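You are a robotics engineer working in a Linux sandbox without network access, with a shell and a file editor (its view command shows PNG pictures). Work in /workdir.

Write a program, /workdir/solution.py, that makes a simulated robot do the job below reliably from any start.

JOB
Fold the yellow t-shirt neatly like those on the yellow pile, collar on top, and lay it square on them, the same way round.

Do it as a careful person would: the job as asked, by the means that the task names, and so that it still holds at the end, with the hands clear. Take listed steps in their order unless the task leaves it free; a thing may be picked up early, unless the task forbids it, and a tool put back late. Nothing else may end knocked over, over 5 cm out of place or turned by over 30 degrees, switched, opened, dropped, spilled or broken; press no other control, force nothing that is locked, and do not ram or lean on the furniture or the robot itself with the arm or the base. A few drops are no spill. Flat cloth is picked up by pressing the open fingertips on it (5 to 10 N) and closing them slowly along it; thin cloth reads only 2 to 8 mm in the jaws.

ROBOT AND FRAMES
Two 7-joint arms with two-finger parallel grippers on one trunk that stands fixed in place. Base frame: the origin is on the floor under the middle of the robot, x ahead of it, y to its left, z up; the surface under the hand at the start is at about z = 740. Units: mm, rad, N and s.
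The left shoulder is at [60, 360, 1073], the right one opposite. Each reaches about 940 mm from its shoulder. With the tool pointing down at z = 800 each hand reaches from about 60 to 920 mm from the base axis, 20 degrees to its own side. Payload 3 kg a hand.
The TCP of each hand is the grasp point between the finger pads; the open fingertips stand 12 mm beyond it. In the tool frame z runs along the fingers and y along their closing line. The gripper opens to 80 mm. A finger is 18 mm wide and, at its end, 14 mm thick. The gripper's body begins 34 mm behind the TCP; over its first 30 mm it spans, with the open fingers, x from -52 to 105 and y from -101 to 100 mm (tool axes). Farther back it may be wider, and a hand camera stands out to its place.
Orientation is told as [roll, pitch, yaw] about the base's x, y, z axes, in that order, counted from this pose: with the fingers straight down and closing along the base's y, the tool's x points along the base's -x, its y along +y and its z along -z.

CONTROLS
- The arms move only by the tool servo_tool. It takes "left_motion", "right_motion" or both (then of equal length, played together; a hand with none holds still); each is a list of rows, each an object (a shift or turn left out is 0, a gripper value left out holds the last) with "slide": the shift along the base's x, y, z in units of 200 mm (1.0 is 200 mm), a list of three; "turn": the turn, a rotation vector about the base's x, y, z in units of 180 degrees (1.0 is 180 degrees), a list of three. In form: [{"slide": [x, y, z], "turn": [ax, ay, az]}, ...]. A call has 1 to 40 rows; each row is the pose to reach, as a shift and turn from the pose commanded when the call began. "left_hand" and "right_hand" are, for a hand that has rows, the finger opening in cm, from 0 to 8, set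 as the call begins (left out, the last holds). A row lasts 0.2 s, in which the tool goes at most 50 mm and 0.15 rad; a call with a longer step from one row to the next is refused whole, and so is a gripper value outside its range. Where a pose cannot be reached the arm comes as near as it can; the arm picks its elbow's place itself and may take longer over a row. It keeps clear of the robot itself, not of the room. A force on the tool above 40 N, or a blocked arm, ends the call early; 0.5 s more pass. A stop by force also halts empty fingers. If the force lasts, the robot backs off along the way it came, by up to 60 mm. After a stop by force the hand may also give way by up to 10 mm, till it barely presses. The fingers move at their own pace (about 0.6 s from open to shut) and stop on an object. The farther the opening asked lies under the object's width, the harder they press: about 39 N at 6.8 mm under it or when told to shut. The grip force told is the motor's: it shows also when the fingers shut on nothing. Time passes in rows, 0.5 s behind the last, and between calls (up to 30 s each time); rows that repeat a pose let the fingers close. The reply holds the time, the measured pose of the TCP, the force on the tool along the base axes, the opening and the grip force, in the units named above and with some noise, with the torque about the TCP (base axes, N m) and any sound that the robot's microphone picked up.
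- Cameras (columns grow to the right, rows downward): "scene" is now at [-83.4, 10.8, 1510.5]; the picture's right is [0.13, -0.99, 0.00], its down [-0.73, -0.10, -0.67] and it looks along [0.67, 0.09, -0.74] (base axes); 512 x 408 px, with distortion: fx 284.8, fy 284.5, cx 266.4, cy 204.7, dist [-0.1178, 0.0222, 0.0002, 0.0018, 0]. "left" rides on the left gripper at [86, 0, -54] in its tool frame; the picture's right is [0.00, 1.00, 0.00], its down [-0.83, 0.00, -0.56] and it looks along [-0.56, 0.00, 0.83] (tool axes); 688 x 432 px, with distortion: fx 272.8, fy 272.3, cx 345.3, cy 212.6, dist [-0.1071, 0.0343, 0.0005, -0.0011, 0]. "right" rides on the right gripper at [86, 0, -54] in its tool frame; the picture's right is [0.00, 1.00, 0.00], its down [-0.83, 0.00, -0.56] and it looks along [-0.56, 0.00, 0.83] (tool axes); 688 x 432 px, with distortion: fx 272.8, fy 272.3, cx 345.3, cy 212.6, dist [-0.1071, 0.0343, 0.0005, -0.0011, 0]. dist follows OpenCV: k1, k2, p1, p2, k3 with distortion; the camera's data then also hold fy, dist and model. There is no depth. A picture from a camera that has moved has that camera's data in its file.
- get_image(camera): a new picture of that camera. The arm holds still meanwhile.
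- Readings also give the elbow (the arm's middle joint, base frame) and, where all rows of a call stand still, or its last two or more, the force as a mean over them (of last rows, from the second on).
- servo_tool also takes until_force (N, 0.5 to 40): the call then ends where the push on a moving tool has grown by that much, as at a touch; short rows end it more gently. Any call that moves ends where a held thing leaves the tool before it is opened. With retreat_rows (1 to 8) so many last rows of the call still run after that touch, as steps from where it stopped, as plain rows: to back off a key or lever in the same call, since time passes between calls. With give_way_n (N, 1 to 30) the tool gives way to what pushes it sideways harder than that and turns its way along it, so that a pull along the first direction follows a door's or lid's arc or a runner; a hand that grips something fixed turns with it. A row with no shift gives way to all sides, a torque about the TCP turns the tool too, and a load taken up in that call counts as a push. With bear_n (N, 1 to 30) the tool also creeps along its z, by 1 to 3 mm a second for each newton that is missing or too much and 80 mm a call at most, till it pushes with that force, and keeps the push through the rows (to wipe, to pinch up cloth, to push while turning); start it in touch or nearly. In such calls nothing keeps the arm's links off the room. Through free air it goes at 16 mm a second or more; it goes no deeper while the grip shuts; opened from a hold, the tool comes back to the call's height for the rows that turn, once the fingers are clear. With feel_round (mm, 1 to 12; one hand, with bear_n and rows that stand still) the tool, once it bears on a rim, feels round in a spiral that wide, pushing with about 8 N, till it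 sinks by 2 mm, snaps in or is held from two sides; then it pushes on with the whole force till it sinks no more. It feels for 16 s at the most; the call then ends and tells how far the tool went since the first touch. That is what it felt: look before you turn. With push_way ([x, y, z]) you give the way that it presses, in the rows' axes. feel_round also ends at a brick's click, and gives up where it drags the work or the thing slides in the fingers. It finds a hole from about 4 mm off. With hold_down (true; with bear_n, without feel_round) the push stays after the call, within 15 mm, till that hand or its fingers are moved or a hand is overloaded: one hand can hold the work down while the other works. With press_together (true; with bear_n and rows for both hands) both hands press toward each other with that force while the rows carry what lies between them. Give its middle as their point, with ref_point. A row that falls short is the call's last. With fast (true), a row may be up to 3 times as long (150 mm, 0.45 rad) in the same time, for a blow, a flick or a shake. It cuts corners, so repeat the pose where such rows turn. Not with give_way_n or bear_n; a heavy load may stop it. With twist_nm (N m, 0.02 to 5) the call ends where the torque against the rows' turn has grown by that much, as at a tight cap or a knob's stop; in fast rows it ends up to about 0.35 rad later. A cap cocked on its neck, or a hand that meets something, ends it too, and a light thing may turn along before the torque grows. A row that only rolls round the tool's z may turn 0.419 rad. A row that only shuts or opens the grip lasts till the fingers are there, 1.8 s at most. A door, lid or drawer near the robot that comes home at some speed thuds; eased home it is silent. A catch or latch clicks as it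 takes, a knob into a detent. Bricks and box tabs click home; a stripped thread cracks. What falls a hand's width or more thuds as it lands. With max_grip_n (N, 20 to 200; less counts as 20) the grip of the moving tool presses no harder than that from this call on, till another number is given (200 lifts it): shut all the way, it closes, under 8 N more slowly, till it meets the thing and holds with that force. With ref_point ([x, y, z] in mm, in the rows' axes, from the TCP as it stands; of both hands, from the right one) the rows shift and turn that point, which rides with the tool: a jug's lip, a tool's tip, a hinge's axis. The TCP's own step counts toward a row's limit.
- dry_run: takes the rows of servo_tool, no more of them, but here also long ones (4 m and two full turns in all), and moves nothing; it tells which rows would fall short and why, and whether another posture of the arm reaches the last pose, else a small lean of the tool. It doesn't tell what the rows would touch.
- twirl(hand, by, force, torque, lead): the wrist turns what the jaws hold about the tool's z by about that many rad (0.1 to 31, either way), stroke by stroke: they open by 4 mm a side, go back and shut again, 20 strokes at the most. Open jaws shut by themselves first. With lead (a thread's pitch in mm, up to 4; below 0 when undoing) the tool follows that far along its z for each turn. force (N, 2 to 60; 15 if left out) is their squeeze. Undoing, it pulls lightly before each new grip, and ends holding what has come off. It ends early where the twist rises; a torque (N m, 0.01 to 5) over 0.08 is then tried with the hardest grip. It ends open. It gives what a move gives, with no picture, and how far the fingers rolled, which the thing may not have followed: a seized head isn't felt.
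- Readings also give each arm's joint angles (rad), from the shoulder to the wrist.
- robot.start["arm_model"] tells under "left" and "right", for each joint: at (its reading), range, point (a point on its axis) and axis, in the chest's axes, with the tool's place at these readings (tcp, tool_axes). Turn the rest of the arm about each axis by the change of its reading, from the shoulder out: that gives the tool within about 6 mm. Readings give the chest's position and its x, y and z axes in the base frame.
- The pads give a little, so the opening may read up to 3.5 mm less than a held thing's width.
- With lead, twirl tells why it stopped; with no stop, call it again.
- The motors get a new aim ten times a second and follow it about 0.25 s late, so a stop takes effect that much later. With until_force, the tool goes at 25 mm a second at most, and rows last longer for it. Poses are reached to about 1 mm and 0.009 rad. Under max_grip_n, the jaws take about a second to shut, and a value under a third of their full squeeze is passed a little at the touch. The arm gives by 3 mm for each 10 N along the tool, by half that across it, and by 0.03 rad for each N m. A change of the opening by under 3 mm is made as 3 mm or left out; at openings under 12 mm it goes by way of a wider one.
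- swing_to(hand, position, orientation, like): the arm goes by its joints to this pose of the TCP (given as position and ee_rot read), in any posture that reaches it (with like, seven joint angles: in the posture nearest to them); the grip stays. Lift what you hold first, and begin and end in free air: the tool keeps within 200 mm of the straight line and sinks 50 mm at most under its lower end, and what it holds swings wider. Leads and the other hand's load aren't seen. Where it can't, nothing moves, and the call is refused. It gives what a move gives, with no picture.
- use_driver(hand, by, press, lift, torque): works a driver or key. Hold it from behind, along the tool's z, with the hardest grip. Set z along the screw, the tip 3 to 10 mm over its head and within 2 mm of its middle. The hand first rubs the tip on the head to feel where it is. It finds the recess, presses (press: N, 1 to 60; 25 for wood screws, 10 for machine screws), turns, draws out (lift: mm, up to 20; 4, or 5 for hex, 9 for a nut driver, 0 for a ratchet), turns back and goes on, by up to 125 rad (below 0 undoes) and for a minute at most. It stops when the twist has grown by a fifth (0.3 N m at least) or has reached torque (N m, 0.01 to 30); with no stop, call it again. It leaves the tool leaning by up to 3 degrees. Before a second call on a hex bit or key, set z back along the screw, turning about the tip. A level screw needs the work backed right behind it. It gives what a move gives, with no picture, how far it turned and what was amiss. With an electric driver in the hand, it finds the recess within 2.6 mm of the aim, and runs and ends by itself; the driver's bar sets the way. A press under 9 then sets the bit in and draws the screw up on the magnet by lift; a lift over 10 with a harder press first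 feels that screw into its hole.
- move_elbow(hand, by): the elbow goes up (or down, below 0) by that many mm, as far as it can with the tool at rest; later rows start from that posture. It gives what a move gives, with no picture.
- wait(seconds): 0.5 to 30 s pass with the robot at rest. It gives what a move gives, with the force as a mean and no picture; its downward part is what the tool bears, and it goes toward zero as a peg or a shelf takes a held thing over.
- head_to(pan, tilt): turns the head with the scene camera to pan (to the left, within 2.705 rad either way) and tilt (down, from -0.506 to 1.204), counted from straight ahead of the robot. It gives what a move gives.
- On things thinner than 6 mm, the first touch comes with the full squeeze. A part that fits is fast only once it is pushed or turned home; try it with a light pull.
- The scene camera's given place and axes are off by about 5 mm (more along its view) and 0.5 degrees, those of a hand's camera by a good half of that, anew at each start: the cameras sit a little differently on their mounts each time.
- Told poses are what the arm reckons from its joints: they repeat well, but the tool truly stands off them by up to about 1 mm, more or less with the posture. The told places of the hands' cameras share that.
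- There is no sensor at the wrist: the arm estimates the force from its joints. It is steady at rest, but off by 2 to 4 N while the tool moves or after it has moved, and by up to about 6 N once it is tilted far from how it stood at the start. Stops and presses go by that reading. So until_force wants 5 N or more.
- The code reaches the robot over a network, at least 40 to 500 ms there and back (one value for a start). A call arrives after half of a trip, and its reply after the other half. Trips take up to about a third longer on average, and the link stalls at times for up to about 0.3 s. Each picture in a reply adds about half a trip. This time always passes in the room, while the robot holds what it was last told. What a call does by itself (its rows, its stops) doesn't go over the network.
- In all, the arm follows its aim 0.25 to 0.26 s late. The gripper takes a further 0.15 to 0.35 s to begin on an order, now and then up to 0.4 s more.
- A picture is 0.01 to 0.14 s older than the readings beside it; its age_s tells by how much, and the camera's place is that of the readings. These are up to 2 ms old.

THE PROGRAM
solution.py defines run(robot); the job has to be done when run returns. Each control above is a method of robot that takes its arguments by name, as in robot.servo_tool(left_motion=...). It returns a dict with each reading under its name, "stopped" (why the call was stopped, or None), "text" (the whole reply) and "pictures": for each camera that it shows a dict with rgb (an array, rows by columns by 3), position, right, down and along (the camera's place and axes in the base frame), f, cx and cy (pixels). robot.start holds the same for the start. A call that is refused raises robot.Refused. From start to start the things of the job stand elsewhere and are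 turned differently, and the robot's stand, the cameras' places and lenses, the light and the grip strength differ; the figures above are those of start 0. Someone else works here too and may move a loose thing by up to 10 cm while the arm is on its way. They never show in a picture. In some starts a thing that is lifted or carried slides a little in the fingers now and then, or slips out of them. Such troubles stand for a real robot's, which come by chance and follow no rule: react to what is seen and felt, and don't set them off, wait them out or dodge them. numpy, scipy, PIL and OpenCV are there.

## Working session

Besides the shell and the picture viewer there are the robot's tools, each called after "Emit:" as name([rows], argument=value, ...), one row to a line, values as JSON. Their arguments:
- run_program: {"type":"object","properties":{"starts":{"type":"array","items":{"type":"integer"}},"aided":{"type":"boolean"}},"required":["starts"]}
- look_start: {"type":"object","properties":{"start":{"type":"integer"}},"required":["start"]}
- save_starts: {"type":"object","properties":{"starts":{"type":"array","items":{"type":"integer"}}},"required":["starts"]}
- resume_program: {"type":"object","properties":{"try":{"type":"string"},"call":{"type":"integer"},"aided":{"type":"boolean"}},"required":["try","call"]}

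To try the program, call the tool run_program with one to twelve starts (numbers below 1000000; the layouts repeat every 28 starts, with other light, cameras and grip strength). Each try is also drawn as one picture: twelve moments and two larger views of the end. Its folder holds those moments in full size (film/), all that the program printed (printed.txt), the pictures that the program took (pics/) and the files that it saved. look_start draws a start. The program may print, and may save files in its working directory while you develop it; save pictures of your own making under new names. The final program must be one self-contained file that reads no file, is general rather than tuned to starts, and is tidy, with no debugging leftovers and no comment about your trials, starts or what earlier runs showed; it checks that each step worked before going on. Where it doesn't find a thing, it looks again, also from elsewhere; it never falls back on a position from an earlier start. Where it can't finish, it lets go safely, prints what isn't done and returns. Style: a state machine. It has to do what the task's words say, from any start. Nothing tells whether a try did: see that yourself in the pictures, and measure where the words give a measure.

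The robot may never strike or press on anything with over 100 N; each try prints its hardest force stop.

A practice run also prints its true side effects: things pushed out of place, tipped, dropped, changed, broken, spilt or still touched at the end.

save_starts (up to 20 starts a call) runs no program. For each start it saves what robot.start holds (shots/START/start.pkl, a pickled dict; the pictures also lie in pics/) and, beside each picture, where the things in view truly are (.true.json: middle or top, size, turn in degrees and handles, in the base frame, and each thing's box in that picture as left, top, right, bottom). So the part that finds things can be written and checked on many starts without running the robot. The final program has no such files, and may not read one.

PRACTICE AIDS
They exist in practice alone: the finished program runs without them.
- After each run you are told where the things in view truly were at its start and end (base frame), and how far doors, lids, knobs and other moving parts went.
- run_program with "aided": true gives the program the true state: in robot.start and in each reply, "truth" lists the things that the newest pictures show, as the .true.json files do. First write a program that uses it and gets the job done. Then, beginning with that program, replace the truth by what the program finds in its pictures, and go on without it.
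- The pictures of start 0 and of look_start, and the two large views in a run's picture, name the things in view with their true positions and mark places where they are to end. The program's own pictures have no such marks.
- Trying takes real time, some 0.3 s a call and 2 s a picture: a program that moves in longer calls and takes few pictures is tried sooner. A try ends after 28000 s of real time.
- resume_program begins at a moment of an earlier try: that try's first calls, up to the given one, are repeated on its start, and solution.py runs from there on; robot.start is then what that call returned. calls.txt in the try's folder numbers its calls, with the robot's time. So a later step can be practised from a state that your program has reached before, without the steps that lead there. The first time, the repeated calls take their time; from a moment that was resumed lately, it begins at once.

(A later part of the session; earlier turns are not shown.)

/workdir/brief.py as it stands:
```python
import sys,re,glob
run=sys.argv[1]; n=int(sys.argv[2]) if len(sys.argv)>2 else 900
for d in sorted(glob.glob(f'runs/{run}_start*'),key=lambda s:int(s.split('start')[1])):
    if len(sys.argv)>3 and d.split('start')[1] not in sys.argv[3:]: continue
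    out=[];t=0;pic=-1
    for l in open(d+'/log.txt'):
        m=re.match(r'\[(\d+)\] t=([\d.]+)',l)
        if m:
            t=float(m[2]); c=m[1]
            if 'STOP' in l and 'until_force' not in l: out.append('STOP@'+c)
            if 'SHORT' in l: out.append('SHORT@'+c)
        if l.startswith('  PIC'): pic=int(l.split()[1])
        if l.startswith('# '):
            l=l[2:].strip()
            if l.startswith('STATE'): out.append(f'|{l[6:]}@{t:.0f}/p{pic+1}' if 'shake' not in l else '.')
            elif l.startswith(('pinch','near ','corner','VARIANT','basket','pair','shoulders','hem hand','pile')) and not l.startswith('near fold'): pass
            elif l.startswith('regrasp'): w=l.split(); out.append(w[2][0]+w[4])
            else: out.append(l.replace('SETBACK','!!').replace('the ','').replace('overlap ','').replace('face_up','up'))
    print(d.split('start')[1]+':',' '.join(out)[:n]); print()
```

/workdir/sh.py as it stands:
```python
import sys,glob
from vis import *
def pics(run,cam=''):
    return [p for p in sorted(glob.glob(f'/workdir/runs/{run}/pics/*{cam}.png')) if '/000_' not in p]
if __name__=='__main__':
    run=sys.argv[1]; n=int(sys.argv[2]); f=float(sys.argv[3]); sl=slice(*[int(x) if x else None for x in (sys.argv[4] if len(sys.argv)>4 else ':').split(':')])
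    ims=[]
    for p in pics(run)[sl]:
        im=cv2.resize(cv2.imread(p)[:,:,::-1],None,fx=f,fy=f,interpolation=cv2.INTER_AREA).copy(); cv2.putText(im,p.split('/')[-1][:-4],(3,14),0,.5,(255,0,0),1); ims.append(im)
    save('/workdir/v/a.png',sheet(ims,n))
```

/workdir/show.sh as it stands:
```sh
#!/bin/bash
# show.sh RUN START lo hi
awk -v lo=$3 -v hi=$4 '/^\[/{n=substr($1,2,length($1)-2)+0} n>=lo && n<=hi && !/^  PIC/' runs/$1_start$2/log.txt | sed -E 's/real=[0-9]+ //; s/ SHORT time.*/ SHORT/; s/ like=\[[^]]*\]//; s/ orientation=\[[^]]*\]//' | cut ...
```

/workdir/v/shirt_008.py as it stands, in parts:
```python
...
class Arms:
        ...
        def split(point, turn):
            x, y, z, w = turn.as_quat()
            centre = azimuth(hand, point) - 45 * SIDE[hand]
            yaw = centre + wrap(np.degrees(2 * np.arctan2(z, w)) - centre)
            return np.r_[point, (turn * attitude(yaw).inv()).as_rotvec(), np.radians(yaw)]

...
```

View /workdir/v/a.png

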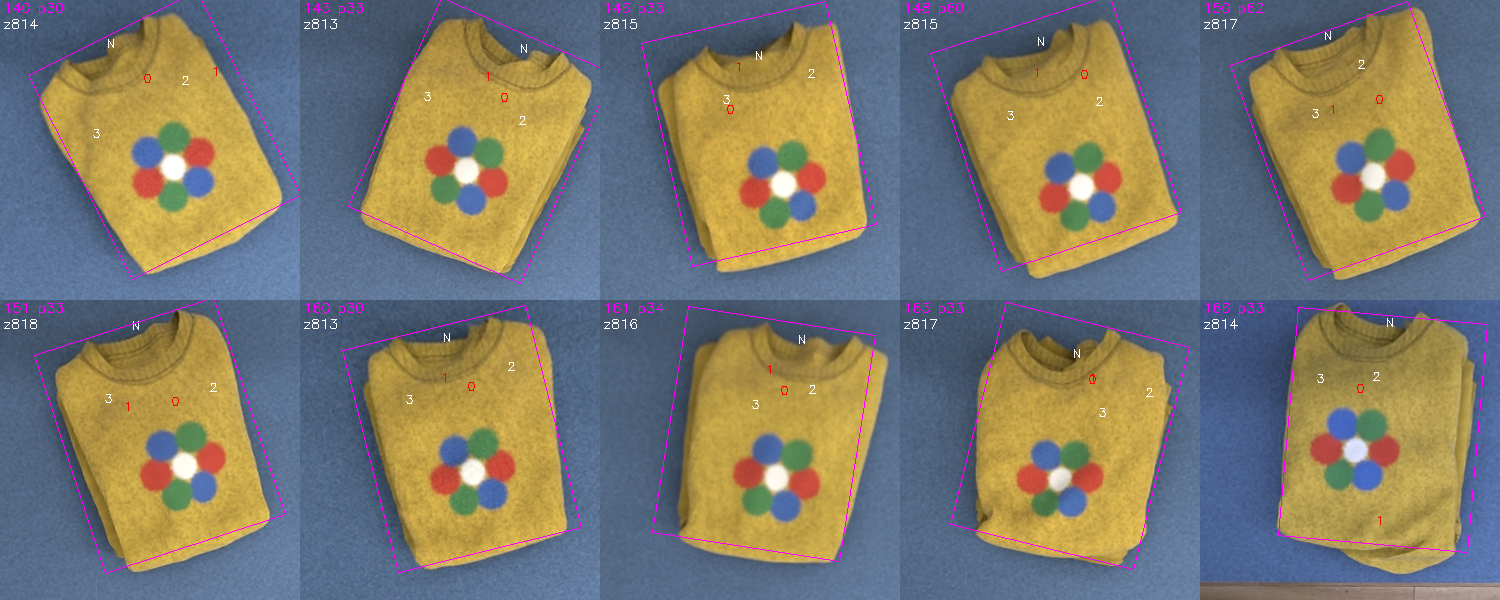

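```bash
cd /workdir; python brief.py 017 6800 155 161 163 166 | sed -E 's/ hem \[[^]]*\] \[[^]]*\] cuff \[[^]]*\] \[[^]]*\]//g; s/lean (left|right) [0-9]+ //g; s/FLAWS \[\] //g'
```

```text
155: |survey@0/p0 |pick_up@6/p3 heap shift [-3. -5.] . |put_down@22/p4 |search@34/p4 |make_room@36/p5 |search@48/p7 |inspect@53/p9 inspect 395 up 0 Spread(862,156 a-150.2 ov0.18 top53 area 22) |pick_corner@54/p10 . l438 . r409 . l391 . r420 |find_corner@123/p22 span 205 -> 292 |inspect@160/p25 inspect 1344 up 1 Spread(380,-71 a6.1 ov0.93 top13 area 120) |take_shoulders@164/p26 holds [(6, False)] line 90 span 266 -> 347 |inspect@187/p27 inspect 1326 up 0 Spread(771,-45 a179.7 ov0.89 top58 area 118) |take_hem@190/p28 holds [(35, False)] line 170 span 265 -> 304 |inspect@219/p29 inspect 1507 up 0 Spread(655,123 a-100.1 ov0.96 top18 area 125) |fold_side@225/p30 side 1 [[145.0, 16.0], [178.0, 311.0]] [65. 91.] |check_side@242/p30 swing refused edges [141, 146, 175, 132, 65, 97, 109, 113] error [ 2. 22.] FLAWS ['first fold is off'] |start_over@259/p31 . l462 . r434 . l410 . r428 |find_corner@326/p43 span 240 -> 325 |inspect@361/p46 inspect 1212 up 0 Spread(517,187 a-77.7 ov0.69 top12 area 93) |take_shoulders@366/p47 holds [(41, True), (75, False)] line 90 span 260 -> 329 |inspect@404/p48 inspect 1180 up 0 Spread(805,-16 a-177.1 ov0.66 top18 area 98) |take_shoulders@407/p49 holds [(6, False)] line 90 span 286 -> 326 |inspect@431/p50 inspect 1183 up 0 Spread(804,-32 a-177.2 ov0.68 top15 area 100) |take_shoulders@436/p51 holds [(6, False)] line 90 span 287 -> 324 |inspect@457/p52 inspect 1189 up 0 Spread(798,-21 a-174.1 ov0.69 top16 area 102) |take_shoulders@461/p53 holds [(6, False)] line 90 span 289 -> 323 |inspect@483/p54 inspect 1153 up 0 Spread(798,-26 a-176.2 ov0.67 top17 area 100) |take_shoulders@487/p55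 holds [(6, False)] line 90 span 286 -> 318 |inspect@509/p56 inspect 947 up 1 Spread(802,-30 a-176.8 ov0.66 top16 area 98) |pick_corner@512/p57 . r441 . . l387 . r376 . l382 |find_corner@591/p72 span 192 -> 252 |inspect@628/p75 inspect 757 up 1 Spread(585,-321 a99.8 ov0.55 top28 area 76) |pick_corner@632/p76 . . . .

161: |survey@0/p0 |pick_up@5/p3 heap shift [-2. -5.] . r336 . |make_room@34/p7 . l434 . r441 |find_corner@74/p15 span 191 -> 338 |inspect@110/p18 inspect 1246 up 0 Spread(790,-39 a-178.2 ov0.91 top11 area 120) |take_shoulders@113/p19 holds [(6, False)] line 90 span 278 -> 335 |inspect@134/p20 inspect 1352 up 0 Spread(791,-47 a-177.7 ov0.89 top32 area 113) |take_hem@139/p21 holds [(26, False)] line 170 span 255 -> 340 |inspect@164/p22 inspect 1400 up 0 Spread(620,-250 a85.7 ov0.95 top15 area 129) |take_shoulders@171/p23 holds [(44, True), (49, False)] line 90 span 267 -> 362 |inspect@206/p24 inspect 1363 up 0 Spread(770,-27 a-173.2 ov0.93 top43 area 126) |take_hem@209/p25 holds [(38, False)] line 170 span 271 -> 328 |inspect@234/p26 inspect 1552 up 0 Spread(638,119 a-97.2 ov0.96 top3 area 134) |fold_side@241/p27 side 1 [[139.0, 6.0], [197.0, 323.0]] [65. 91.] |check_side@256/p27 edges [143, 150, 173, 165, 66, 85, 95, 94] error [1. 5.] |fold_side@269/p28 side -1 [[-126.0, 14.0], [-164.0, 353.0]] [65. 88.] |check_side@283/p28 edges [67, 86, 93, 95, 57, 75, 84, 86] error [6. 4.] strip Block(623,-91 a-95.6 167x427 out8 fill0.93) |fold_in_half@305/p29 |check_packet@322/p29 packet Block(611,-189 a-94.9 175x214 out2 fill0.94) |stack@338/p30 |check_pile@368/p33 result Block(759,-645 a-8.9 175x226 out3 fill0.93) over 9 across 14 along 20 size 1.02 turn 0 crease 0 result Block(755,-647 a-10.4 181x228 out3 fill0.94) over 11 across 15 along 15 size 0.99 turn -1 crease 0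 FLAWS ['forced'] |take_off@403/p35 . l360 . r447 . . l423 . r437 |find_corner@486/p50 span 198 -> 327 |inspect@524/p53 inspect 1149 up 1 Spread(452,186 a-60.9 ov0.66 top8 area 94) |take_shoulders@527/p54 holds [(16, False), (138, True)] line 90 span 282 -> 328 |inspect@550/p55 inspect 1556 up 0 Spread(786,-49 a-179.6 ov0.96 top2 area 135) |take_hem@554/p56 holds [(29, False)] line 170 span 259 -> 319 |inspect@580/p57 inspect 1541 up 0 Spread(650,116 a-100.6 ov0.95 top9 area 137) |fold_side@587/p58 side 1 [[151.0, 12.0], [168.0, 339.0]] [65. 91.] |check_side@605/p58 edges [147, 157, 203, 160, 66, 85, 97, 105] error [1. 7.] |fold_side@619/p59 side -1 [[-129.0, -3.0], [-181.0, 337.0]] [65. 87.] |check_side@631/p59 STOP@285 !! a move was stopped: stopped in row 8 (left hand): arm was blocked (forearm on something outside); commanded pose is now measured one |recover@635/p59 |check_side@651/p59 edges [71, 88, 96, 99, 58, 76, 89, 98] error [9. 6.] strip Block(612,-82 a-102.5 167x431 out17 fill0.96) |fold_in_half@663/p60 |check_packet@684/p60

163: |survey@0/p0 |pick_up@6/p3 heap shift [-1. -4.] . r204 . |make_room@35/p7 . l361 . r354 . l401 |find_corner@99/p18 span 236 -> 339 |inspect@136/p21 inspect 1151 up 1 Spread(471,-296 a65.7 ov0.63 top16 area 84) |take_shoulders@139/p22 holds [(6, False), (88, True)] line 90 span 270 -> 325 |inspect@166/p23 inspect 1337 up 0 Spread(769,-42 a-175.7 ov0.89 top50 area 121) |take_hem@170/p24 holds [(10, False)] line 170 span 246 -> 306 |inspect@200/p25 inspect 1591 up 0 Spread(592,138 a-98.8 ov0.97 top8 area 133) |fold_side@207/p26 side 1 [[137.0, 4.0], [210.0, 317.0]] [65. 91.] |check_side@223/p26 edges [143, 150, 186, 159, 66, 82, 92, 96] error [1. 2.] |fold_side@237/p27 side -1 [[-127.0, 16.0], [-158.0, 352.0]] [65. 90.] |check_side@254/p27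 edges [73, 87, 97, 101, 58, 74, 82, 85] error [4. 7.] strip Block(573,-69 a-95.8 167x415 out9 fill0.94) |fold_in_half@279/p28 |check_packet@297/p28 packet Block(560,-157 a-94.9 173x204 out4 fill0.96) |stack@313/p29 |check_pile@344/p32 result Block(561,-663 a-7.1 180x222 out4 fill0.93) over 12 across -2 along 20 size 0.94 turn 17 crease 0 result Block(557,-661 a-6.8 181x220 out6 fill0.93) over 13 across 1 along 13 size 0.96 turn 16 crease 0 FLAWS ['it lies askew'] |take_off@388/p34 . l275 . r419 . l458 |find_corner@445/p43 !! cloth slipped out of left hand |recover@449/p43 . l459 . r450 . l440 |find_corner@501/p52 span 239 -> 339 |inspect@538/p55 inspect 1451 up 0 Spread(500,159 a-70.8 ov0.85 top10 area 120) |take_shoulders@541/p56 holds [(62, True), (103, False)] line 90 span 268 -> 340 |inspect@588/p57 inspect 1618 up 0 Spread(775,-45 a-177.6 ov0.97 top5 area 139) |take_hem@593/p58 holds [(13, False)] line 170 span 271 -> 321 |inspect@619/p59 inspect 1577 up 0 Spread(581,134 a-97.4 ov0.97 top2 area 136) |fold_side@626/p60 side 1 [[145.0, 1.0], [182.0, 341.0]] [65. 91.] |check_side@641/p60 edges [144, 144, 190, 158, 65, 82, 94, 100] error [-1.  4.] |fold_side@656/p61 side -1 [[-129.0, 7.0], [-168.0, 347.0]] [66. 89.] |check_side@674/p61 edges [68, 84, 91, 96, 53, 71, 80, 85] error [3. 2.] strip Block(563,-67 a-96.8 158x427 out12 fill0.95) |fold_in_half@695/p62

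166: |survey@0/p0 |pick_up@6/p3 heap shift [-1. -4.] . r208 . |make_room@32/p7 . l364 . r398 . l444 |find_corner@87/p18 span 264 -> 341 |inspect@122/p21 inspect 1541 up 1 Spread(592,-241 a73.8 ov0.91 top11 area 128) |take_shoulders@126/p22 holds [(199, False), (95, True)] line 90 SHORT@74 SHORT@75 SHORT@76 SHORT@77 SHORT@78 span 278 -> 324 |inspect@156/p23 inspect 1253 up 0 Spread(852,-63 a-180.0 ov0.83 top29 area 110) |take_hem@162/p24 holds [(35, False)] line 170 span 245 -> 290 |inspect@187/p25 inspect 1507 up 0 Spread(701,78 a-96.2 ov0.93 top8 area 122) |fold_side@193/p26 side 1 [[139.0, 6.0], [175.0, 344.0]] [65. 91.] |check_side@212/p26 edges [117, 142, 180, 137, 57, 87, 92, 91] error [1. 4.] |fold_side@227/p27 side -1 [[-118.0, 48.0], [-171.0, 338.0]] [75. 89.] |check_side@239/p27 edges [79, 94, 100, 104, 51, 77, 82, 83] error [27.  7.] strip Block(695,-130 a-95.3 171x407 out15 fill0.97) |fold_in_half@254/p28 |check_packet@276/p28 packet Block(690,-214 a-98.1 182x224 out7 fill0.95) |stack@292/p29 |check_pile@321/p32 result Block(568,-608 a-8.5 181x246 out11 fill0.93) over 25 across -21 along 36 size 0.99 turn 1 crease 0 result Block(564,-606 a-5.5 181x248 out7 fill0.95) over 24 across -24 along 33 size 0.98 turn 3 crease 0 FLAWS ['it overhangs pile', 'its collar is off middle'] |take_off@361/p34 . l352 . r471 . . . l424 . r431 |find_corner@450/p52 span 239 -> 339 |inspect@486/p55 inspect 1341 up 0 Spread(575,181 a-73.3 ov0.78 top21 area 106) |take_shoulders@490/p56 holds [(329, True), (109, False)] line 90 span 267 -> 343 |inspect@533/p57 inspect 1523 up 0 Spread(844,-37 a-176.7 ov0.95 top27 area 136) |take_hem@536/p58 holds [(69, False)] line 170 span 274 -> 312 |inspect@562/p59 inspect 1535 up 0 Spread(692,58 a-100.2 ov0.95 top-1 area 137) |fold_side@568/p60 side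 1 [[150.0, 5.0], [166.0, 348.0]] [65. 91.] |check_side@585/p60 edges [145, 148, 193, 158, 59, 82, 93, 98] error [-6.  5.] |fold_side@599/p61 side -1 [[-130.0, 1.0], [-170.0, 337.0]] [84. 88.] |check_side@612/p61 edges [85, 91, 96, 102, 49, 69, 79, 82] error [20.  5.] strip Block(670,-138 a-101.0 162x428 out14 fill0.96) |fold_in_half@627/p62 |check_packet@646/p62 packet Block(649,-232 a-100.0 171x220 out5 fill0.96) |stack@662/p63 |check_pile@690/p66
```

```bash
cd /workdir; cat perr.py; python perr.py 017 140 143 146 148 150 151 160 161 163 166; ./show.sh 017 161 262 292 420
```

```text
import sys,glob,json,re
import numpy as np
from seq import truths
def pile_frame(T):
    for i in sorted(T,reverse=True):
        P=[x for x in T[i] if x['name']=='folded yellow t-shirt']
        if P:
            p=max(P,key=lambda x:x['centre'][2]); a=np.radians(p['yaw']+90); v=np.array([np.cos(a),np.sin(a)]); u=np.array([v[1],-v[0]])
            return i,lambda q:(np.array(q[:2])-p['centre'][:2])@np.array([u,v]).T
if __name__=='__main__':
  for st in sys.argv[2:]:
    run=f'{sys.argv[1]}_start{st}'; T=truths(run); i,loc=pile_frame(T)
    t=[x for x in T[i] if x['name']=='yellow t-shirt'][0]
    print(st,'corners',[loc(c).round().astype(int).tolist() for c in t['corners']],'neck',loc(t['neck']).round(),'centre',loc(t['centre']).round(),'top',t['top_z'])
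    L=open(f'runs/{run}/log.txt').read()
    m=re.findall(r'# pile Block\((-?\d+),(-?\d+) a(-?[\d.]+) (\d+)x(\d+)',L)[-1]; print('    measured pile',loc([float(m[0]),float(m[1])]).round(),m[2:])
    tail=L[L.rindex('# pile Block'):]
    for l in tail.split('\n'):
        if 'right_hand=4.0' in l: print('    hand',loc([float(x) for x in re.search(r' R\(([^)]*)\)',prev)[1].split(',')]).round(),re.search(r' R\([^)]*\) g[\d.]+',prev)[0])
        if l.startswith('['): prev=l
140 corners [[66, 112], [-94, 94], [-79, -111], [72, -115]] neck [ -7. 107.] centre [ -2. -16.] top 814.0
    measured pile [-5. -9.] ('27.9', '174', '215')
    hand [ -3. -98.]  R(659,-626,813) g7.0
143 corners [[-86, 102], [-73, -121], [74, -114], [78, 108]] neck [  1. 101.] centre [ -6. -14.] top 813.0
    measured pile [  0. -10.] ('-24.2', '177', '211')
    hand [ -0. -98.]  R(675,-552,814) g7.6
146 corners [[98, 96], [-67, 86], [-70, -117], [75, -115]] neck [17. 77.] centre [  7. -18.] top 815.0
    measured pile [ -1. -13.] ('14.2', '177', '217')
    hand [  1. -98.]  R(541,-490,814) g7.3
148 corners [[87, 96], [-82, 83], [-63, -123], [84, -117]] neck [13. 92.] centre [  8. -20.] top 815.0
    measured pile [ -1. -14.] ('19.5', '176', '217')
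    hand [  -0. -102.]  R(527,-592,813) g8.3
150 corners [[100, 104], [-79, 104], [-68, -118], [84, -112]] neck [  7. 110.] centre [  8. -13.] top 817.0
    measured pile [ -1. -10.] ('21.6', '175', '217')
    hand [   2. -101.]  R(582,-587,813) g6.7
151 corners [[85, 111], [-83, 97], [-69, -118], [76, -115]] neck [ 10. 112.] centre [  5. -17.] top 818.0
    measured pile [ -2. -10.] ('18.4', '173', '213')
    hand [ -1. -99.]  R(590,-644,813) g8.2
160 corners [[103, 95], [-76, 101], [-72, -114], [74, -115]] neck [  9. 103.] centre [  5. -13.] top 813.0
    measured pile [ 2. -6.] ('13.9', '175', '216')
    hand [  1. -94.]  R(565,-682,813) g7.8
161 corners [[-61, 98], [-70, -112], [81, -113], [103, 99]] neck [ 22. 100.] centre [  8. -15.] top 816.0
    measured pile [ 6. -8.] ('-9.3', '179', '218')
    hand [  6. -94.]  R(672,-627,813) g7.1
163 corners [[-516, -54], [-749, -60], [-778, -343], [-344, -240]] neck [-476.  -94.] centre [-587. -192.] top 823.0
    measured pile [ 3. -9.] ('-13.7', '178', '214')
    hand [  3. -92.]  R(477,-645,813) g7.0
166 corners [[-62, 177], [-64, 85], [49, 90], [69, 174]] neck [ 12. 131.] centre [  4. 137.] top 1055.0
    measured pile [ 2. -7.] ('-4.6', '177', '216')
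    hand [  2. -96.]  R(475,-607,813) g7.2
[262] t=570.9   L(429,-275,1174) g3.2 F(-1,1,0) R(726,-330,1175) g1.8 F(-2,-1,-1) E (172,253,1360) (222,-412,1352) Q 0.49,0.26,0.54,1.89,-0.58,0.10,1.39 -0.69,0.35,0.90,1.51,-0.31,1.26,-2.80
[263] t=576.0   L(500,128,768) g3.0 F(0,1,2) R(797,75,767) g1.8 F(-0,-2,0) E (276,286,1306) (363,-239,1060) Q 0.34,0.52,-0.04,2.38,-1.15,-0.08,1.35 0.25,1.39,0.52,0.87,-0.80,0.53,-2.17
[264] t=577.2 move_elbow hand=right by=13.36588440412694 L(500,128,767) g3.0 F(-0,-0,1) R(798,74,767) g1.8 F(-0,-2,0) E (277,286,1306) (358,-227,1068) Q 0.34,0.52,-0.04,2.38,-1.15,-0.08,1.35 0.33,1.35,0.36,0.90,-0.57,0.48,-2.25
[265] t=580.5  left_hand=3.6 right_hand=3.6 L(500,128,878) g36.1 F(-0,-2,1) R(797,75,877) g35.9 F(1,-1,-0) E (197,345,1369) (355,-241,1148) Q -0.26,0.21,0.65,2.56,-0.55,0.17,0.79 0.28,1.10,0.40,1.07,-0.55,0.56,-2.24
# STATE inspect
[266] t=581.9 swing_to hand=left position=[499.8, 128.1, 877.7] L(500,128,878) g36.1 F(-1,-0,1) R(797,75,876) g35.9 F(1,-2,-0) E (188,327,1372) (355,-241,1148) Q -0.01,0.17,0.44,2.58,-0.33,0.14,0.62 0.28,1.10,0.40,1.07,-0.55,0.56,-2.24
[267] t=587.2  right_hand=8.0 left_hand=8.0 L(470,345,1200) g79.8 F(0,-0,-0) R(548,-99,1142) g79.8 F(0,-1,-0) E (-11,329,1390) (157,-316,1382) Q -0.20,-0.48,0.19,2.22,0.09,1.40,-0.40 0.29,0.08,0.18,1.76,0.07,1.46,0.46
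[268] t=587.2 get_image camera=right L(470,345,1200) g79.8 F(0,-0,-0) R(548,-99,1142) g79.8 F(0,-1,-0) E (-11,329,1390) (157,-316,1382) Q -0.20,-0.48,0.19,2.22,0.09,1.40,-0.40 0.29,0.08,0.18,1.76,0.07,1.46,0.46
# inspect 1541 up 0 Spread(650,116 a-100.6 ov0.95 top9 hem [-141.    6.] [155.   9.] cuff [-175.  342.] [184. 328.] area 137)
# STATE fold_side
# side 1 [[151.0, 12.0], [168.0, 339.0]] [65. 91.]
# pinch left [497. 135.] cost 2 yaw -102 pitch -2 end -102
# pinch right [ 414. -182.] cost 2 yaw 78 pitch -2 end 78
[269] t=592.2  left_hand=3.4 right_hand=3.4 L(497,135,759) g33.8 F(-0,-0,-0) R(414,-182,760) g33.6 F(1,-1,-1) E (274,295,1311) (234,-286,1340) Q 0.22,0.50,0.20,2.38,-0.25,0.28,-1.13 0.37,0.36,0.08,2.70,-0.01,0.06,-0.92
[270] t=593.6  bear_n=8 L(497,135,755) g33.6 F(-2,1,7) R(413,-182,755) g33.6 F(-1,-1,6) E (276,293,1309) (237,-282,1336) Q 0.23,0.51,0.19,2.38,-0.26,0.26,-1.12 0.39,0.38,0.07,2.69,-0.01,0.04,-0.91
[271] t=599.2  bear_n=8 left_hand=0.0 right_hand=0.0 L(498,135,755) g2.5 F(-2,-1,7) R(414,-181,755) g4.4 F(1,-2,8) E (277,296,1309) (237,-283,1336) Q 0.21,0.52,0.21,2.37,-0.25,0.27,-1.14 0.38,0.38,0.07,2.69,-0.01,0.05,-0.92
# lean left 32
# lean right 32
[272] t=602.2   L(658,84,779) g2.3 F(0,3,1) R(541,-224,780) g4.1 F(-1,-1,-2) E (363,250,1126) (307,-331,1285) Q 0.29,1.16,0.23,0.97,-0.14,1.59,-1.29 0.07,0.61,0.12,1.99,0.23,1.05,-1.34
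[273] t=605.0  left_hand=2.4 right_hand=2.4 L(683,79,890) g24.4 F(0,3,-1) R(565,-229,890) g24.2 F(-2,-1,-0) E (360,237,1108) (270,-339,1323) Q 0.33,1.21,0.23,0.57,-0.14,1.92,-1.31 0.05,0.45,0.13,1.92,0.21,1.28,-1.30
# STATE check_side
[274] t=608.4   L(470,345,1199) g24.4 F(0,1,1) R(565,-229,889) g24.2 F(-1,-1,-1) E (-11,357,1392) (270,-339,1322) Q -0.00,-0.47,0.03,2.22,0.02,1.39,-0.33 0.05,0.45,0.13,1.92,0.21,1.28,-1.30
[275] t=609.9  right_hand=2.4 L(470,345,1199) g24.4 F(-0,-0,1) R(562,-202,863) g24.2 F(0,-1,-1) E (-10,357,1392) (221,-317,1354) Q -0.00,-0.47,0.03,2.22,0.02,1.40,-0.33 0.23,0.28,0.08,2.31,-0.04,0.55,-1.03
[276] t=615.7   L(470,345,1199) g24.4 F(1,0,0) R(531,-210,811) g24.2 F(0,-1,-1) E (-10,357,1392) (239,-313,1342) Q -0.00,-0.47,0.03,2.22,0.02,1.40,-0.33 0.23,0.35,0.07,2.41,-0.05,0.39,-1.03
[277] t=618.7  right_hand=8.0 left_hand=8.0 L(470,345,1200) g80.0 F(0,0,2) R(558,-84,1092) g80.0 F(-0,-1,0) E (-10,357,1392) (174,-303,1374) Q -0.00,-0.47,0.03,2.21,0.02,1.40,-0.33 0.42,0.15,0.06,1.80,0.07,1.36,0.46
[278] t=618.7 get_image camera=right L(470,345,1200) g80.0 F(0,0,2) R(558,-84,1092) g80.0 F(-0,-1,0) E (-10,357,1392) (174,-303,1374) Q -0.00,-0.47,0.03,2.21,0.02,1.40,-0.33 0.42,0.15,0.06,1.80,0.07,1.36,0.46
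# edges [147, 157, 203, 160, 66, 85, 97, 105] error [1. 7.]
# FLAWS []
# STATE fold_side
# side -1 [[-129.0, -3.0], [-181.0, 337.0]] [65. 87.]
# pinch left [774.  94.] cost 2 yaw 78 pitch -2 end 78
# pinch right [ 757. -250.] cost 2 yaw 78 pitch -2 end 78
[279] t=623.4  left_hand=3.4 right_hand=3.4 L(773,93,759) g34.5 F(0,-0,1) R(757,-250,759) g34.0 F(-1,-2,-1) E (362,254,1137) (359,-327,1200) Q 0.32,1.12,0.07,1.11,-0.12,0.91,1.79 0.09,0.92,0.07,1.51,-0.04,0.70,-1.21
[280] t=624.7  bear_n=8 L(774,94,755) g34.5 F(-1,0,7) R(758,-250,755) g34.3 F(-3,-2,9) E (363,254,1133) (361,-326,1196) Q 0.32,1.13,0.07,1.10,-0.11,0.92,1.79 0.09,0.93,0.07,1.49,-0.04,0.71,-1.21
[281] t=625.9  bear_n=8 left_hand=0.0 right_hand=0.0 L(774,93,755) g2.8 F(-0,-0,6) R(758,-249,755) g2.1 F(-2,-1,8) E (363,253,1132) (361,-326,1196) Q 0.32,1.13,0.07,1.10,-0.12,0.92,1.79 0.09,0.93,0.07,1.50,-0.04,0.71,-1.21
# lean left 35
# lean right 35
[282] t=628.7   L(643,108,784) g2.5 F(-1,-1,3) R(589,-233,782) g1.8 F(2,-1,-1) E (267,177,1247) (259,-185,1264) Q 0.83,0.77,-0.37,2.16,0.15,-0.29,1.85 0.90,0.73,-0.62,2.46,-0.14,-0.47,-0.70
[283] t=631.1  left_hand=2.4 right_hand=2.4 L(618,112,893) g23.7 F(-2,-4,4) R(565,-228,892) g23.9 F(0,-1,-1) E (197,203,1324) (171,-225,1349) Q 1.07,0.47,-0.58,2.34,0.22,-0.14,1.75 1.28,0.38,-0.96,2.63,-0.05,-0.26,-0.88
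# STATE check_side
[284] t=632.1 swing_to hand=left position=[618.3, 112.3, 893.2] L(618,112,893) g23.7 F(-2,-3,3) R(565,-228,891) g23.9 F(0,-1,-1) E (197,203,1324) (171,-224,1348) Q 1.08,0.47,-0.59,2.34,0.22,-0.14,1.75 1.28,0.38,-0.96,2.63,-0.05,-0.26,-0.88
[285] t=635.0   L(552,215,1028) g23.7 F(-2,-1,2) R(565,-227,891) g23.9 F(2,-1,0) E (110,426,1389) (171,-223,1348) Q 1.25,-0.29,-0.97,2.47,-0.58,0.56,1.31 1.28,0.39,-0.96,2.63,-0.04,-0.26,-0.88 STOP stopped in row 8 (left hand): the arm was blocked (forearm on something outside); the commanded pose is now the measured one
# SETBACK a move was stopped: stopped in row 8 (left hand): the arm was blocked (forearm on something outside); the commanded pose is now the measured one
# STATE recover
[286] t=637.1 swing_to hand=left position=[551.9, 215.4, 1027.9] L(552,215,1028) g23.7 F(-0,0,4) R(565,-227,891) g23.9 F(2,-0,-0) E (88,364,1398) (171,-223,1348) Q 0.49,-0.18,-0.20,2.50,-0.21,0.48,1.04 1.28,0.39,-0.96,2.63,-0.04,-0.26,-0.88
[287] t=638.8 swing_to hand=right position=[564.8, -227.2, 891.3] L(552,215,1028) g23.7 F(-1,-1,2) R(565,-227,891) g23.9 F(1,-0,-2) E (89,363,1398) (182,-239,1351) Q 0.49,-0.18,-0.20,2.50,-0.20,0.50,1.04 1.04,0.32,-0.58,2.58,0.65,-0.28,-1.51
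[288] t=640.2  left_hand=5.6 right_hand=5.6 L(552,216,1036) g55.7 F(-0,0,2) R(564,-228,899) g55.9 F(1,-0,-2) E (85,365,1399) (175,-240,1354) Q 0.49,-0.19,-0.20,2.49,-0.20,0.52,1.03 1.11,0.31,-0.64,2.59,0.69,-0.26,-1.54
[289] t=641.4 swing_to hand=left position=[552.2, 215.9, 1035.8] L(552,216,1036) g55.7 F(-0,0,1) R(564,-228,899) g55.9 F(1,-0,-2) E (80,350,1399) (175,-240,1354) Q 0.22,-0.19,0.07,2.49,-0.10,0.51,0.96 1.11,0.31,-0.64,2.59,0.69,-0.26,-1.54
[290] t=643.1 swing_to hand=right position=[563.7, -227.6, 899.1] L(552,216,1036) g55.7 F(-1,-1,1) R(564,-228,899) g55.9 F(1,-1,-3) E (80,350,1399) (202,-270,1353) Q 0.22,-0.19,0.07,2.49,-0.10,0.51,0.96 0.58,0.29,-0.04,2.47,1.22,-0.36,-2.10
[291] t=646.6   L(553,216,1036) g55.7 F(-0,-0,0) R(564,-228,999) g55.9 F(1,1,-1) E (88,350,1398) (133,-410,1387) Q 0.25,-0.16,0.04,2.43,0.01,0.63,0.87 1.48,-0.22,-1.23,2.43,-0.38,0.58,-0.84
[292] t=648.8 swing_to hand=left position=[470.0, 345.0, 1200.0] L(471,345,1200) g55.7 F(-0,0,1) R(564,-228,1000) g55.9 F(1,0,-0) E (-8,395,1391) (133,-410,1387) Q 0.27,-0.48,-0.19,2.21,-0.09,1.40,-0.24 1.47,-0.22,-1.23,2.43,-0.38,0.58,-0.84
```

```bash
cd /workdir; python seq.py 017 6 155:29-30,46-48,50,52,54,56 166:23-28,57-59
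```

```text
(no output)
```

View /workdir/v/a.png

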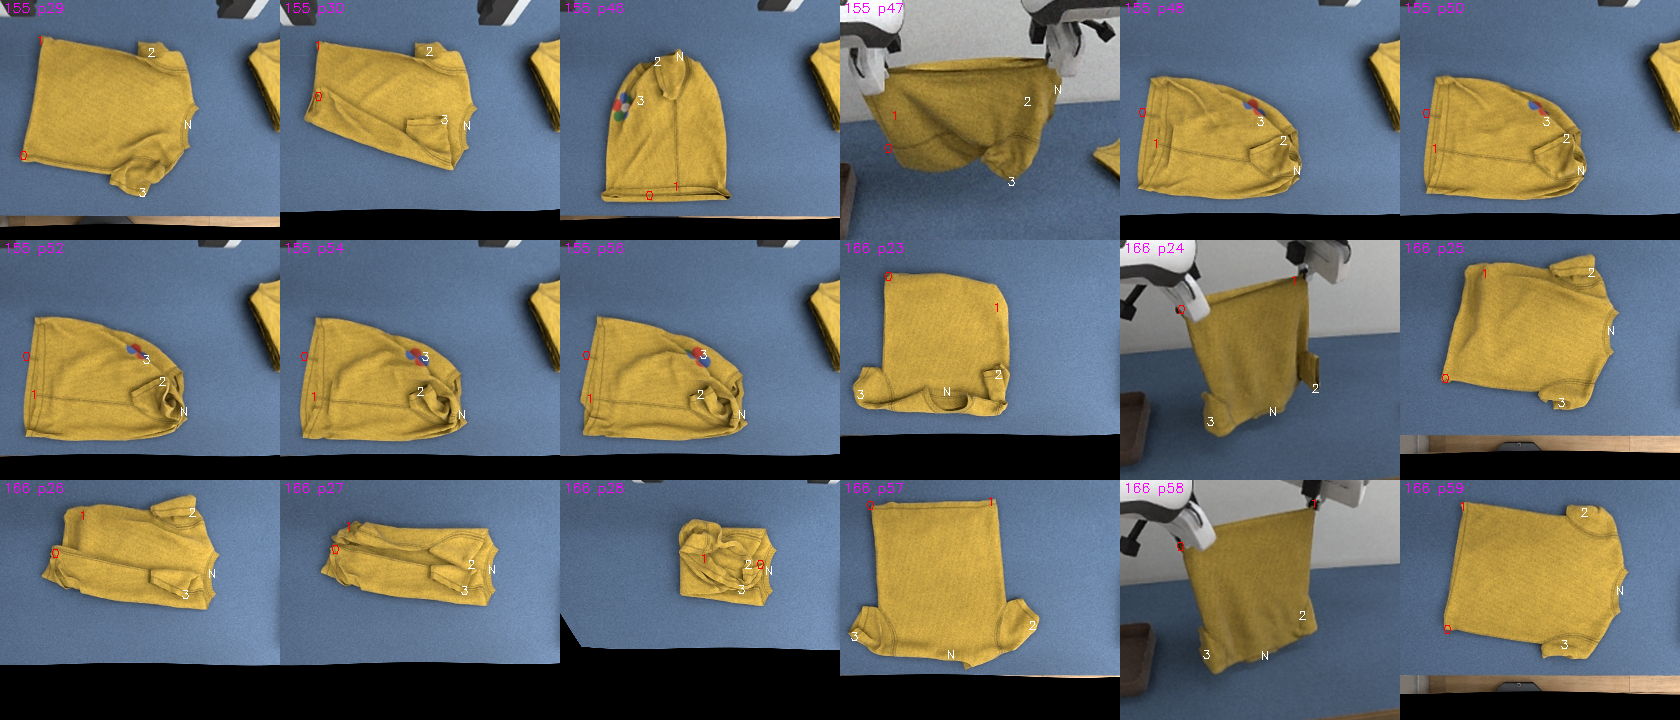

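```bash
cd /workdir; cat > elb2.py <<'E'
import sys,glob,re
for d in sorted(glob.glob(f'runs/{sys.argv[1]}_start*')):
    edge=None; st=''; out=[]
    for l in open(d+'/log.txt'):
        if l.startswith('# near'): edge=float(l.split()[4]); near=float(l.split()[2])
        if l.startswith('# STATE'): st=l.split()[2]
        m=re.match(r'\[(\d+)\].* L\(([^)]*)\).* E \(([^)]*)\) \(([^)]*)\) Q (\S+) (\S+)',l)
        if m:
            e=[float(x) for x in m[3].split(',')]; out.append((e[1],m[1],st,m[5]))
    out.sort(reverse=True); seen=set(); r=[]
    for o in out:
        if (o[2],round(o[0]/4)) not in seen and len(r)<4: seen.add((o[2],round(o[0]/4))); r.append('%.0f@%s %s [%s]'%(o[0],o[1],o[2],o[3][:16]))
    print(d[-3:],'near %.0f wall %.0f'%(near,edge+80),' | '.join(r))
E
python elb2.py 017; grep -h "close hands" runs/017*/log.txt | sort | uniq -c; grep -c "swing refused" runs/017*/log.txt;  ./show.sh 017 154 126 136 300; ./show.sh 017 154 178 188 300
```

```text
140 near 410 wall 596 361@99 check_side [0.02,-0.47,0.01,] | 359@29 make_room [-0.04,0.25,0.09,] | 358@150 return_basket [-0.03,0.26,0.08,] | 357@21 shake_out [0.24,-0.27,0.06,]
143 near 364 wall 550 401@118 check_side [0.31,-0.49,-0.22] | 372@108 check_side [0.11,-0.47,-0.06] | 367@159 check_pile [0.07,-0.47,-0.02] | 367@134 check_packet [0.07,-0.47,-0.02]
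146 near 306 wall 598 386@107 check_side [0.21,-0.48,-0.14] | 369@73 inspect [0.09,-0.47,-0.04] | 369@50 shake_out [0.40,-0.28,-0.08] | 364@157 check_pile [0.05,-0.47,-0.01]
148 near 256 wall 654 411@245 check_side [0.38,-0.50,-0.27] | 410@243 check_side [0.38,-0.49,-0.27] | 395@121 shake_out [0.71,-0.30,-0.37] | 389@136 shake_out [0.74,-0.27,-0.37]
150 near 260 wall 650 411@229 check_side [0.38,-0.50,-0.27] | 410@268 check_pile [0.38,-0.49,-0.27] | 410@254 stack [0.38,-0.49,-0.27] | 410@241 check_packet [0.38,-0.49,-0.27]
151 near 360 wall 544 369@50 shake_out [0.40,-0.27,-0.09] | 363@160 check_pile [0.04,-0.47,-0.01] | 363@146 stack [0.04,-0.48,-0.00] | 363@134 check_packet [0.04,-0.47,-0.00]
154 near 364 wall 546 391@153 shake_out [0.67,-0.29,-0.33] | 379@91 shake_out [0.54,-0.27,-0.23] | 373@49 shake_out [0.45,-0.28,-0.13] | 365@94 shake_out [0.34,-0.28,-0.03]
155 near 362 wall 640 428@328 shake_out [1.05,-0.36,-0.66] | 392@39 shake_out [0.67,-0.29,-0.33] | 389@318 inspect [0.23,-0.48,-0.15] | 388@326 shake_out [0.23,-0.47,-0.15]
160 near 266 wall 544 365@32 shake_out [0.34,-0.27,-0.04] | 363@152 check_pile [0.04,-0.47,-0.00] | 363@138 stack [0.04,-0.47,0.00,] | 363@124 check_packet [0.04,-0.47,0.00,]
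161 near 362 wall 554 426@285 check_side [1.25,-0.29,-0.97] | 395@305 fold_in_half [0.27,-0.48,-0.19] | 395@298 check_side [0.27,-0.48,-0.19] | 395@293 recover [0.27,-0.48,-0.19]
163 near 260 wall 546 429@260 take_shoulders [-1.34,0.36,1.86,] | 396@258 take_shoulders [-1.20,0.27,1.75,] | 392@175 shake_out [0.68,-0.29,-0.34] | 383@116 check_side [0.19,-0.47,-0.12]
166 near 414 wall 598 390@169 shake_out [0.65,-0.29,-0.32] | 384@239 take_shoulders [0.20,-0.48,-0.13] | 384@238 inspect [0.20,-0.48,-0.13] | 370@26 make_room [-0.10,0.66,0.19,]
runs/017_start140/log.txt:0
runs/017_start143/log.txt:0
runs/017_start146/log.txt:0
runs/017_start148/log.txt:0
runs/017_start150/log.txt:0
runs/017_start151/log.txt:0
runs/017_start154/log.txt:0
runs/017_start155/log.txt:1
runs/017_start160/log.txt:0
runs/017_start161/log.txt:0
runs/017_start163/log.txt:0
runs/017_start166/log.txt:0
[126] t=227.2 get_image camera=scene L(530,90,1170) g79.4 F(3,-1,1) R(590,-190,1450) g1.4 F(-1,-1,-1) E (56,364,1400) (108,-362,1396) Q 0.33,-0.27,-0.03,2.40,1.63,0.96,-2.07 0.21,-0.11,-0.15,1.46,0.81,1.48,-1.20
[127] t=229.3  left_hand=8.0 L(528,44,974) g79.4 F(5,-1,3) R(589,-190,1451) g1.4 F(-3,-1,-1) E (177,313,1374) (108,-362,1396) Q 0.37,0.14,0.02,2.42,1.99,1.00,-2.60 0.21,-0.11,-0.15,1.46,0.81,1.48,-1.20
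[128] t=229.3 get_image camera=left L(528,44,974) g79.4 F(5,-1,3) R(589,-190,1451) g1.4 F(-3,-1,-1) E (177,313,1374) (108,-362,1396) Q 0.37,0.14,0.02,2.42,1.99,1.00,-2.60 0.21,-0.11,-0.15,1.46,0.81,1.48,-1.20
[129] t=229.3 get_image camera=scene L(528,44,974) g79.4 F(5,-1,3) R(589,-190,1451) g1.4 F(-3,-1,-1) E (177,313,1374) (108,-362,1396) Q 0.37,0.14,0.02,2.42,1.99,1.00,-2.60 0.21,-0.11,-0.15,1.46,0.81,1.48,-1.20
[130] t=232.7   L(685,-264,891) g79.4 F(5,0,1) R(590,-191,1450) g1.4 F(-2,-1,-1) E (302,150,1136) (108,-362,1396) Q 0.70,1.12,0.07,1.02,1.92,0.58,-2.23 0.21,-0.11,-0.15,1.46,0.81,1.48,-1.20
[131] t=234.4  left_hand=0.0 L(684,-264,892) g0.0 F(5,1,3) R(590,-190,1450) g1.4 F(-1,-1,-2) E (302,150,1136) (109,-362,1396) Q 0.70,1.12,0.08,1.02,1.93,0.57,-2.24 0.21,-0.11,-0.15,1.46,0.81,1.48,-1.20
[132] t=237.5  left_hand=8.0 L(630,-58,948) g80.0 F(4,-1,2) R(590,-189,1450) g1.4 F(-1,-2,-1) E (261,258,1309) (109,-362,1396) Q 0.45,0.51,0.06,1.93,2.01,0.87,-2.51 0.21,-0.11,-0.15,1.46,0.81,1.48,-1.20
# STATE put_down
[133] t=241.0   L(470,346,1200) g80.0 F(1,-1,0) R(590,-190,1450) g1.4 F(-1,-1,1) E (-10,362,1392) (109,-362,1396) Q 0.03,-0.47,0.00,2.22,0.01,1.40,-0.32 0.21,-0.11,-0.15,1.46,0.81,1.48,-1.20
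[134] t=242.6   L(470,346,1200) g80.0 F(1,-0,-1) R(577,-85,1341) g0.0 F(-1,-2,2) E (-10,362,1392) (107,-339,1395) Q 0.03,-0.47,0.00,2.21,0.00,1.40,-0.32 0.31,-0.10,0.07,1.62,0.39,1.28,-0.86 STOP stopped in row 4 (right hand): the held thing left the tool; the commanded pose is now the measured one
# SETBACK the cloth slipped out of the right hand
# STATE recover
[135] t=244.2  left_hand=5.6 right_hand=5.6 L(470,346,1208) g56.0 F(1,-1,-2) R(577,-85,1349) g56.2 F(1,-2,-1) E (-9,362,1392) (109,-339,1395) Q 0.03,-0.47,0.00,2.19,0.00,1.42,-0.32 0.31,-0.09,0.06,1.59,0.39,1.30,-0.85
[136] t=245.8   L(520,345,1209) g56.0 F(-1,0,2) R(577,-86,1349) g56.2 F(0,-1,-0) E (-8,362,1392) (133,-321,1389) Q 0.03,-0.46,0.00,2.26,0.00,1.11,-0.32 0.35,0.00,0.14,1.42,0.00,1.48,-0.69

[178] t=318.9  right_hand=8.0 L(560,-20,1451) g2.5 F(2,1,0) R(598,-181,1063) g79.9 F(-1,-1,1) E (125,323,1391) (157,-355,1385) Q 0.29,-0.03,0.21,1.42,0.66,1.15,-0.89 0.10,0.05,-0.06,2.30,1.59,1.18,-2.32
# STATE shake_out
[179] t=320.9  right_hand=8.0 L(560,-20,1450) g2.5 F(4,-0,1) R(500,-300,1170) g79.9 F(-1,-2,-1) E (124,323,1391) (18,-376,1397) Q 0.29,-0.03,0.21,1.42,0.66,1.15,-0.89 -0.06,-0.38,-0.22,2.49,1.27,1.40,-2.10
[180] t=320.9 get_image camera=scene L(560,-20,1450) g2.5 F(4,-0,1) R(500,-300,1170) g79.9 F(-1,-2,-1) E (124,323,1391) (18,-376,1397) Q 0.29,-0.03,0.21,1.42,0.66,1.15,-0.89 -0.06,-0.38,-0.22,2.49,1.27,1.40,-2.10
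[181] t=322.4  right_hand=8.0 L(559,-20,1450) g2.5 F(2,-1,1) R(497,-254,1094) g79.9 F(-2,-2,-2) E (124,323,1391) (47,-374,1399) Q 0.29,-0.03,0.21,1.42,0.66,1.15,-0.89 0.01,-0.29,-0.16,2.60,1.41,1.28,-2.27
[182] t=322.4 get_image camera=right L(559,-20,1450) g2.5 F(2,-1,1) R(497,-254,1094) g79.9 F(-2,-2,-2) E (124,323,1391) (47,-374,1399) Q 0.29,-0.03,0.21,1.42,0.66,1.15,-0.89 0.01,-0.29,-0.16,2.60,1.41,1.28,-2.27
[183] t=322.4 get_image camera=scene L(559,-20,1450) g2.5 F(2,-1,1) R(497,-254,1094) g79.9 F(-2,-2,-2) E (124,323,1391) (47,-374,1399) Q 0.29,-0.03,0.21,1.42,0.66,1.15,-0.89 0.01,-0.29,-0.16,2.60,1.41,1.28,-2.27
[184] t=325.6   L(560,-21,1450) g2.5 F(1,-0,2) R(655,23,1017) g79.9 F(-2,-3,0) E (124,323,1391) (245,-288,1332) Q 0.29,-0.03,0.21,1.42,0.66,1.15,-0.89 0.32,0.40,0.12,1.93,1.84,0.86,-2.35
[185] t=331.3  right_hand=0.0 L(560,-20,1450) g2.5 F(3,0,1) R(655,23,1017) g1.9 F(-2,-3,0) E (124,323,1391) (245,-288,1332) Q 0.29,-0.03,0.21,1.42,0.66,1.15,-0.89 0.32,0.40,0.12,1.93,1.84,0.86,-2.35
# regrasp 3 right length 438
# STATE find_corner
[186] t=334.9   L(690,145,1079) g2.5 F(-0,0,0) R(690,-246,1080) g0.0 F(-1,-3,1) E (194,321,1368) (176,-341,1378) Q 0.21,0.19,0.12,1.92,-0.03,0.69,-1.05 0.12,0.11,0.06,2.02,-0.00,0.67,-1.22 STOP stopped in row 15 (right hand): the held thing left the tool; the commanded pose is now the measured one
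# SETBACK the cloth slipped out of the right hand
# STATE recover
[187] t=336.4  right_hand=5.6 L(689,146,1087) g2.5 F(-1,1,-1) R(690,-245,1088) g55.8 F(-1,-2,1) E (192,322,1369) (173,-341,1379) Q 0.21,0.18,0.12,1.91,-0.03,0.71,-1.05 0.12,0.10,0.06,2.00,-0.00,0.68,-1.22
[188] t=337.7   L(689,145,1087) g2.5 F(-0,0,-0) R(690,-245,1088) g55.8 F(0,-2,0) E (203,318,1364) (185,-340,1374) Q 0.21,0.22,0.12,1.82,-0.04,0.86,-1.04 0.12,0.14,0.06,1.91,-0.01,0.85,-1.22
```

```bash
cd /workdir; python seq.py 017 7 154:19-21,24-41 150:18-19,26-27,37-38,46
```

```text
(no output)
```

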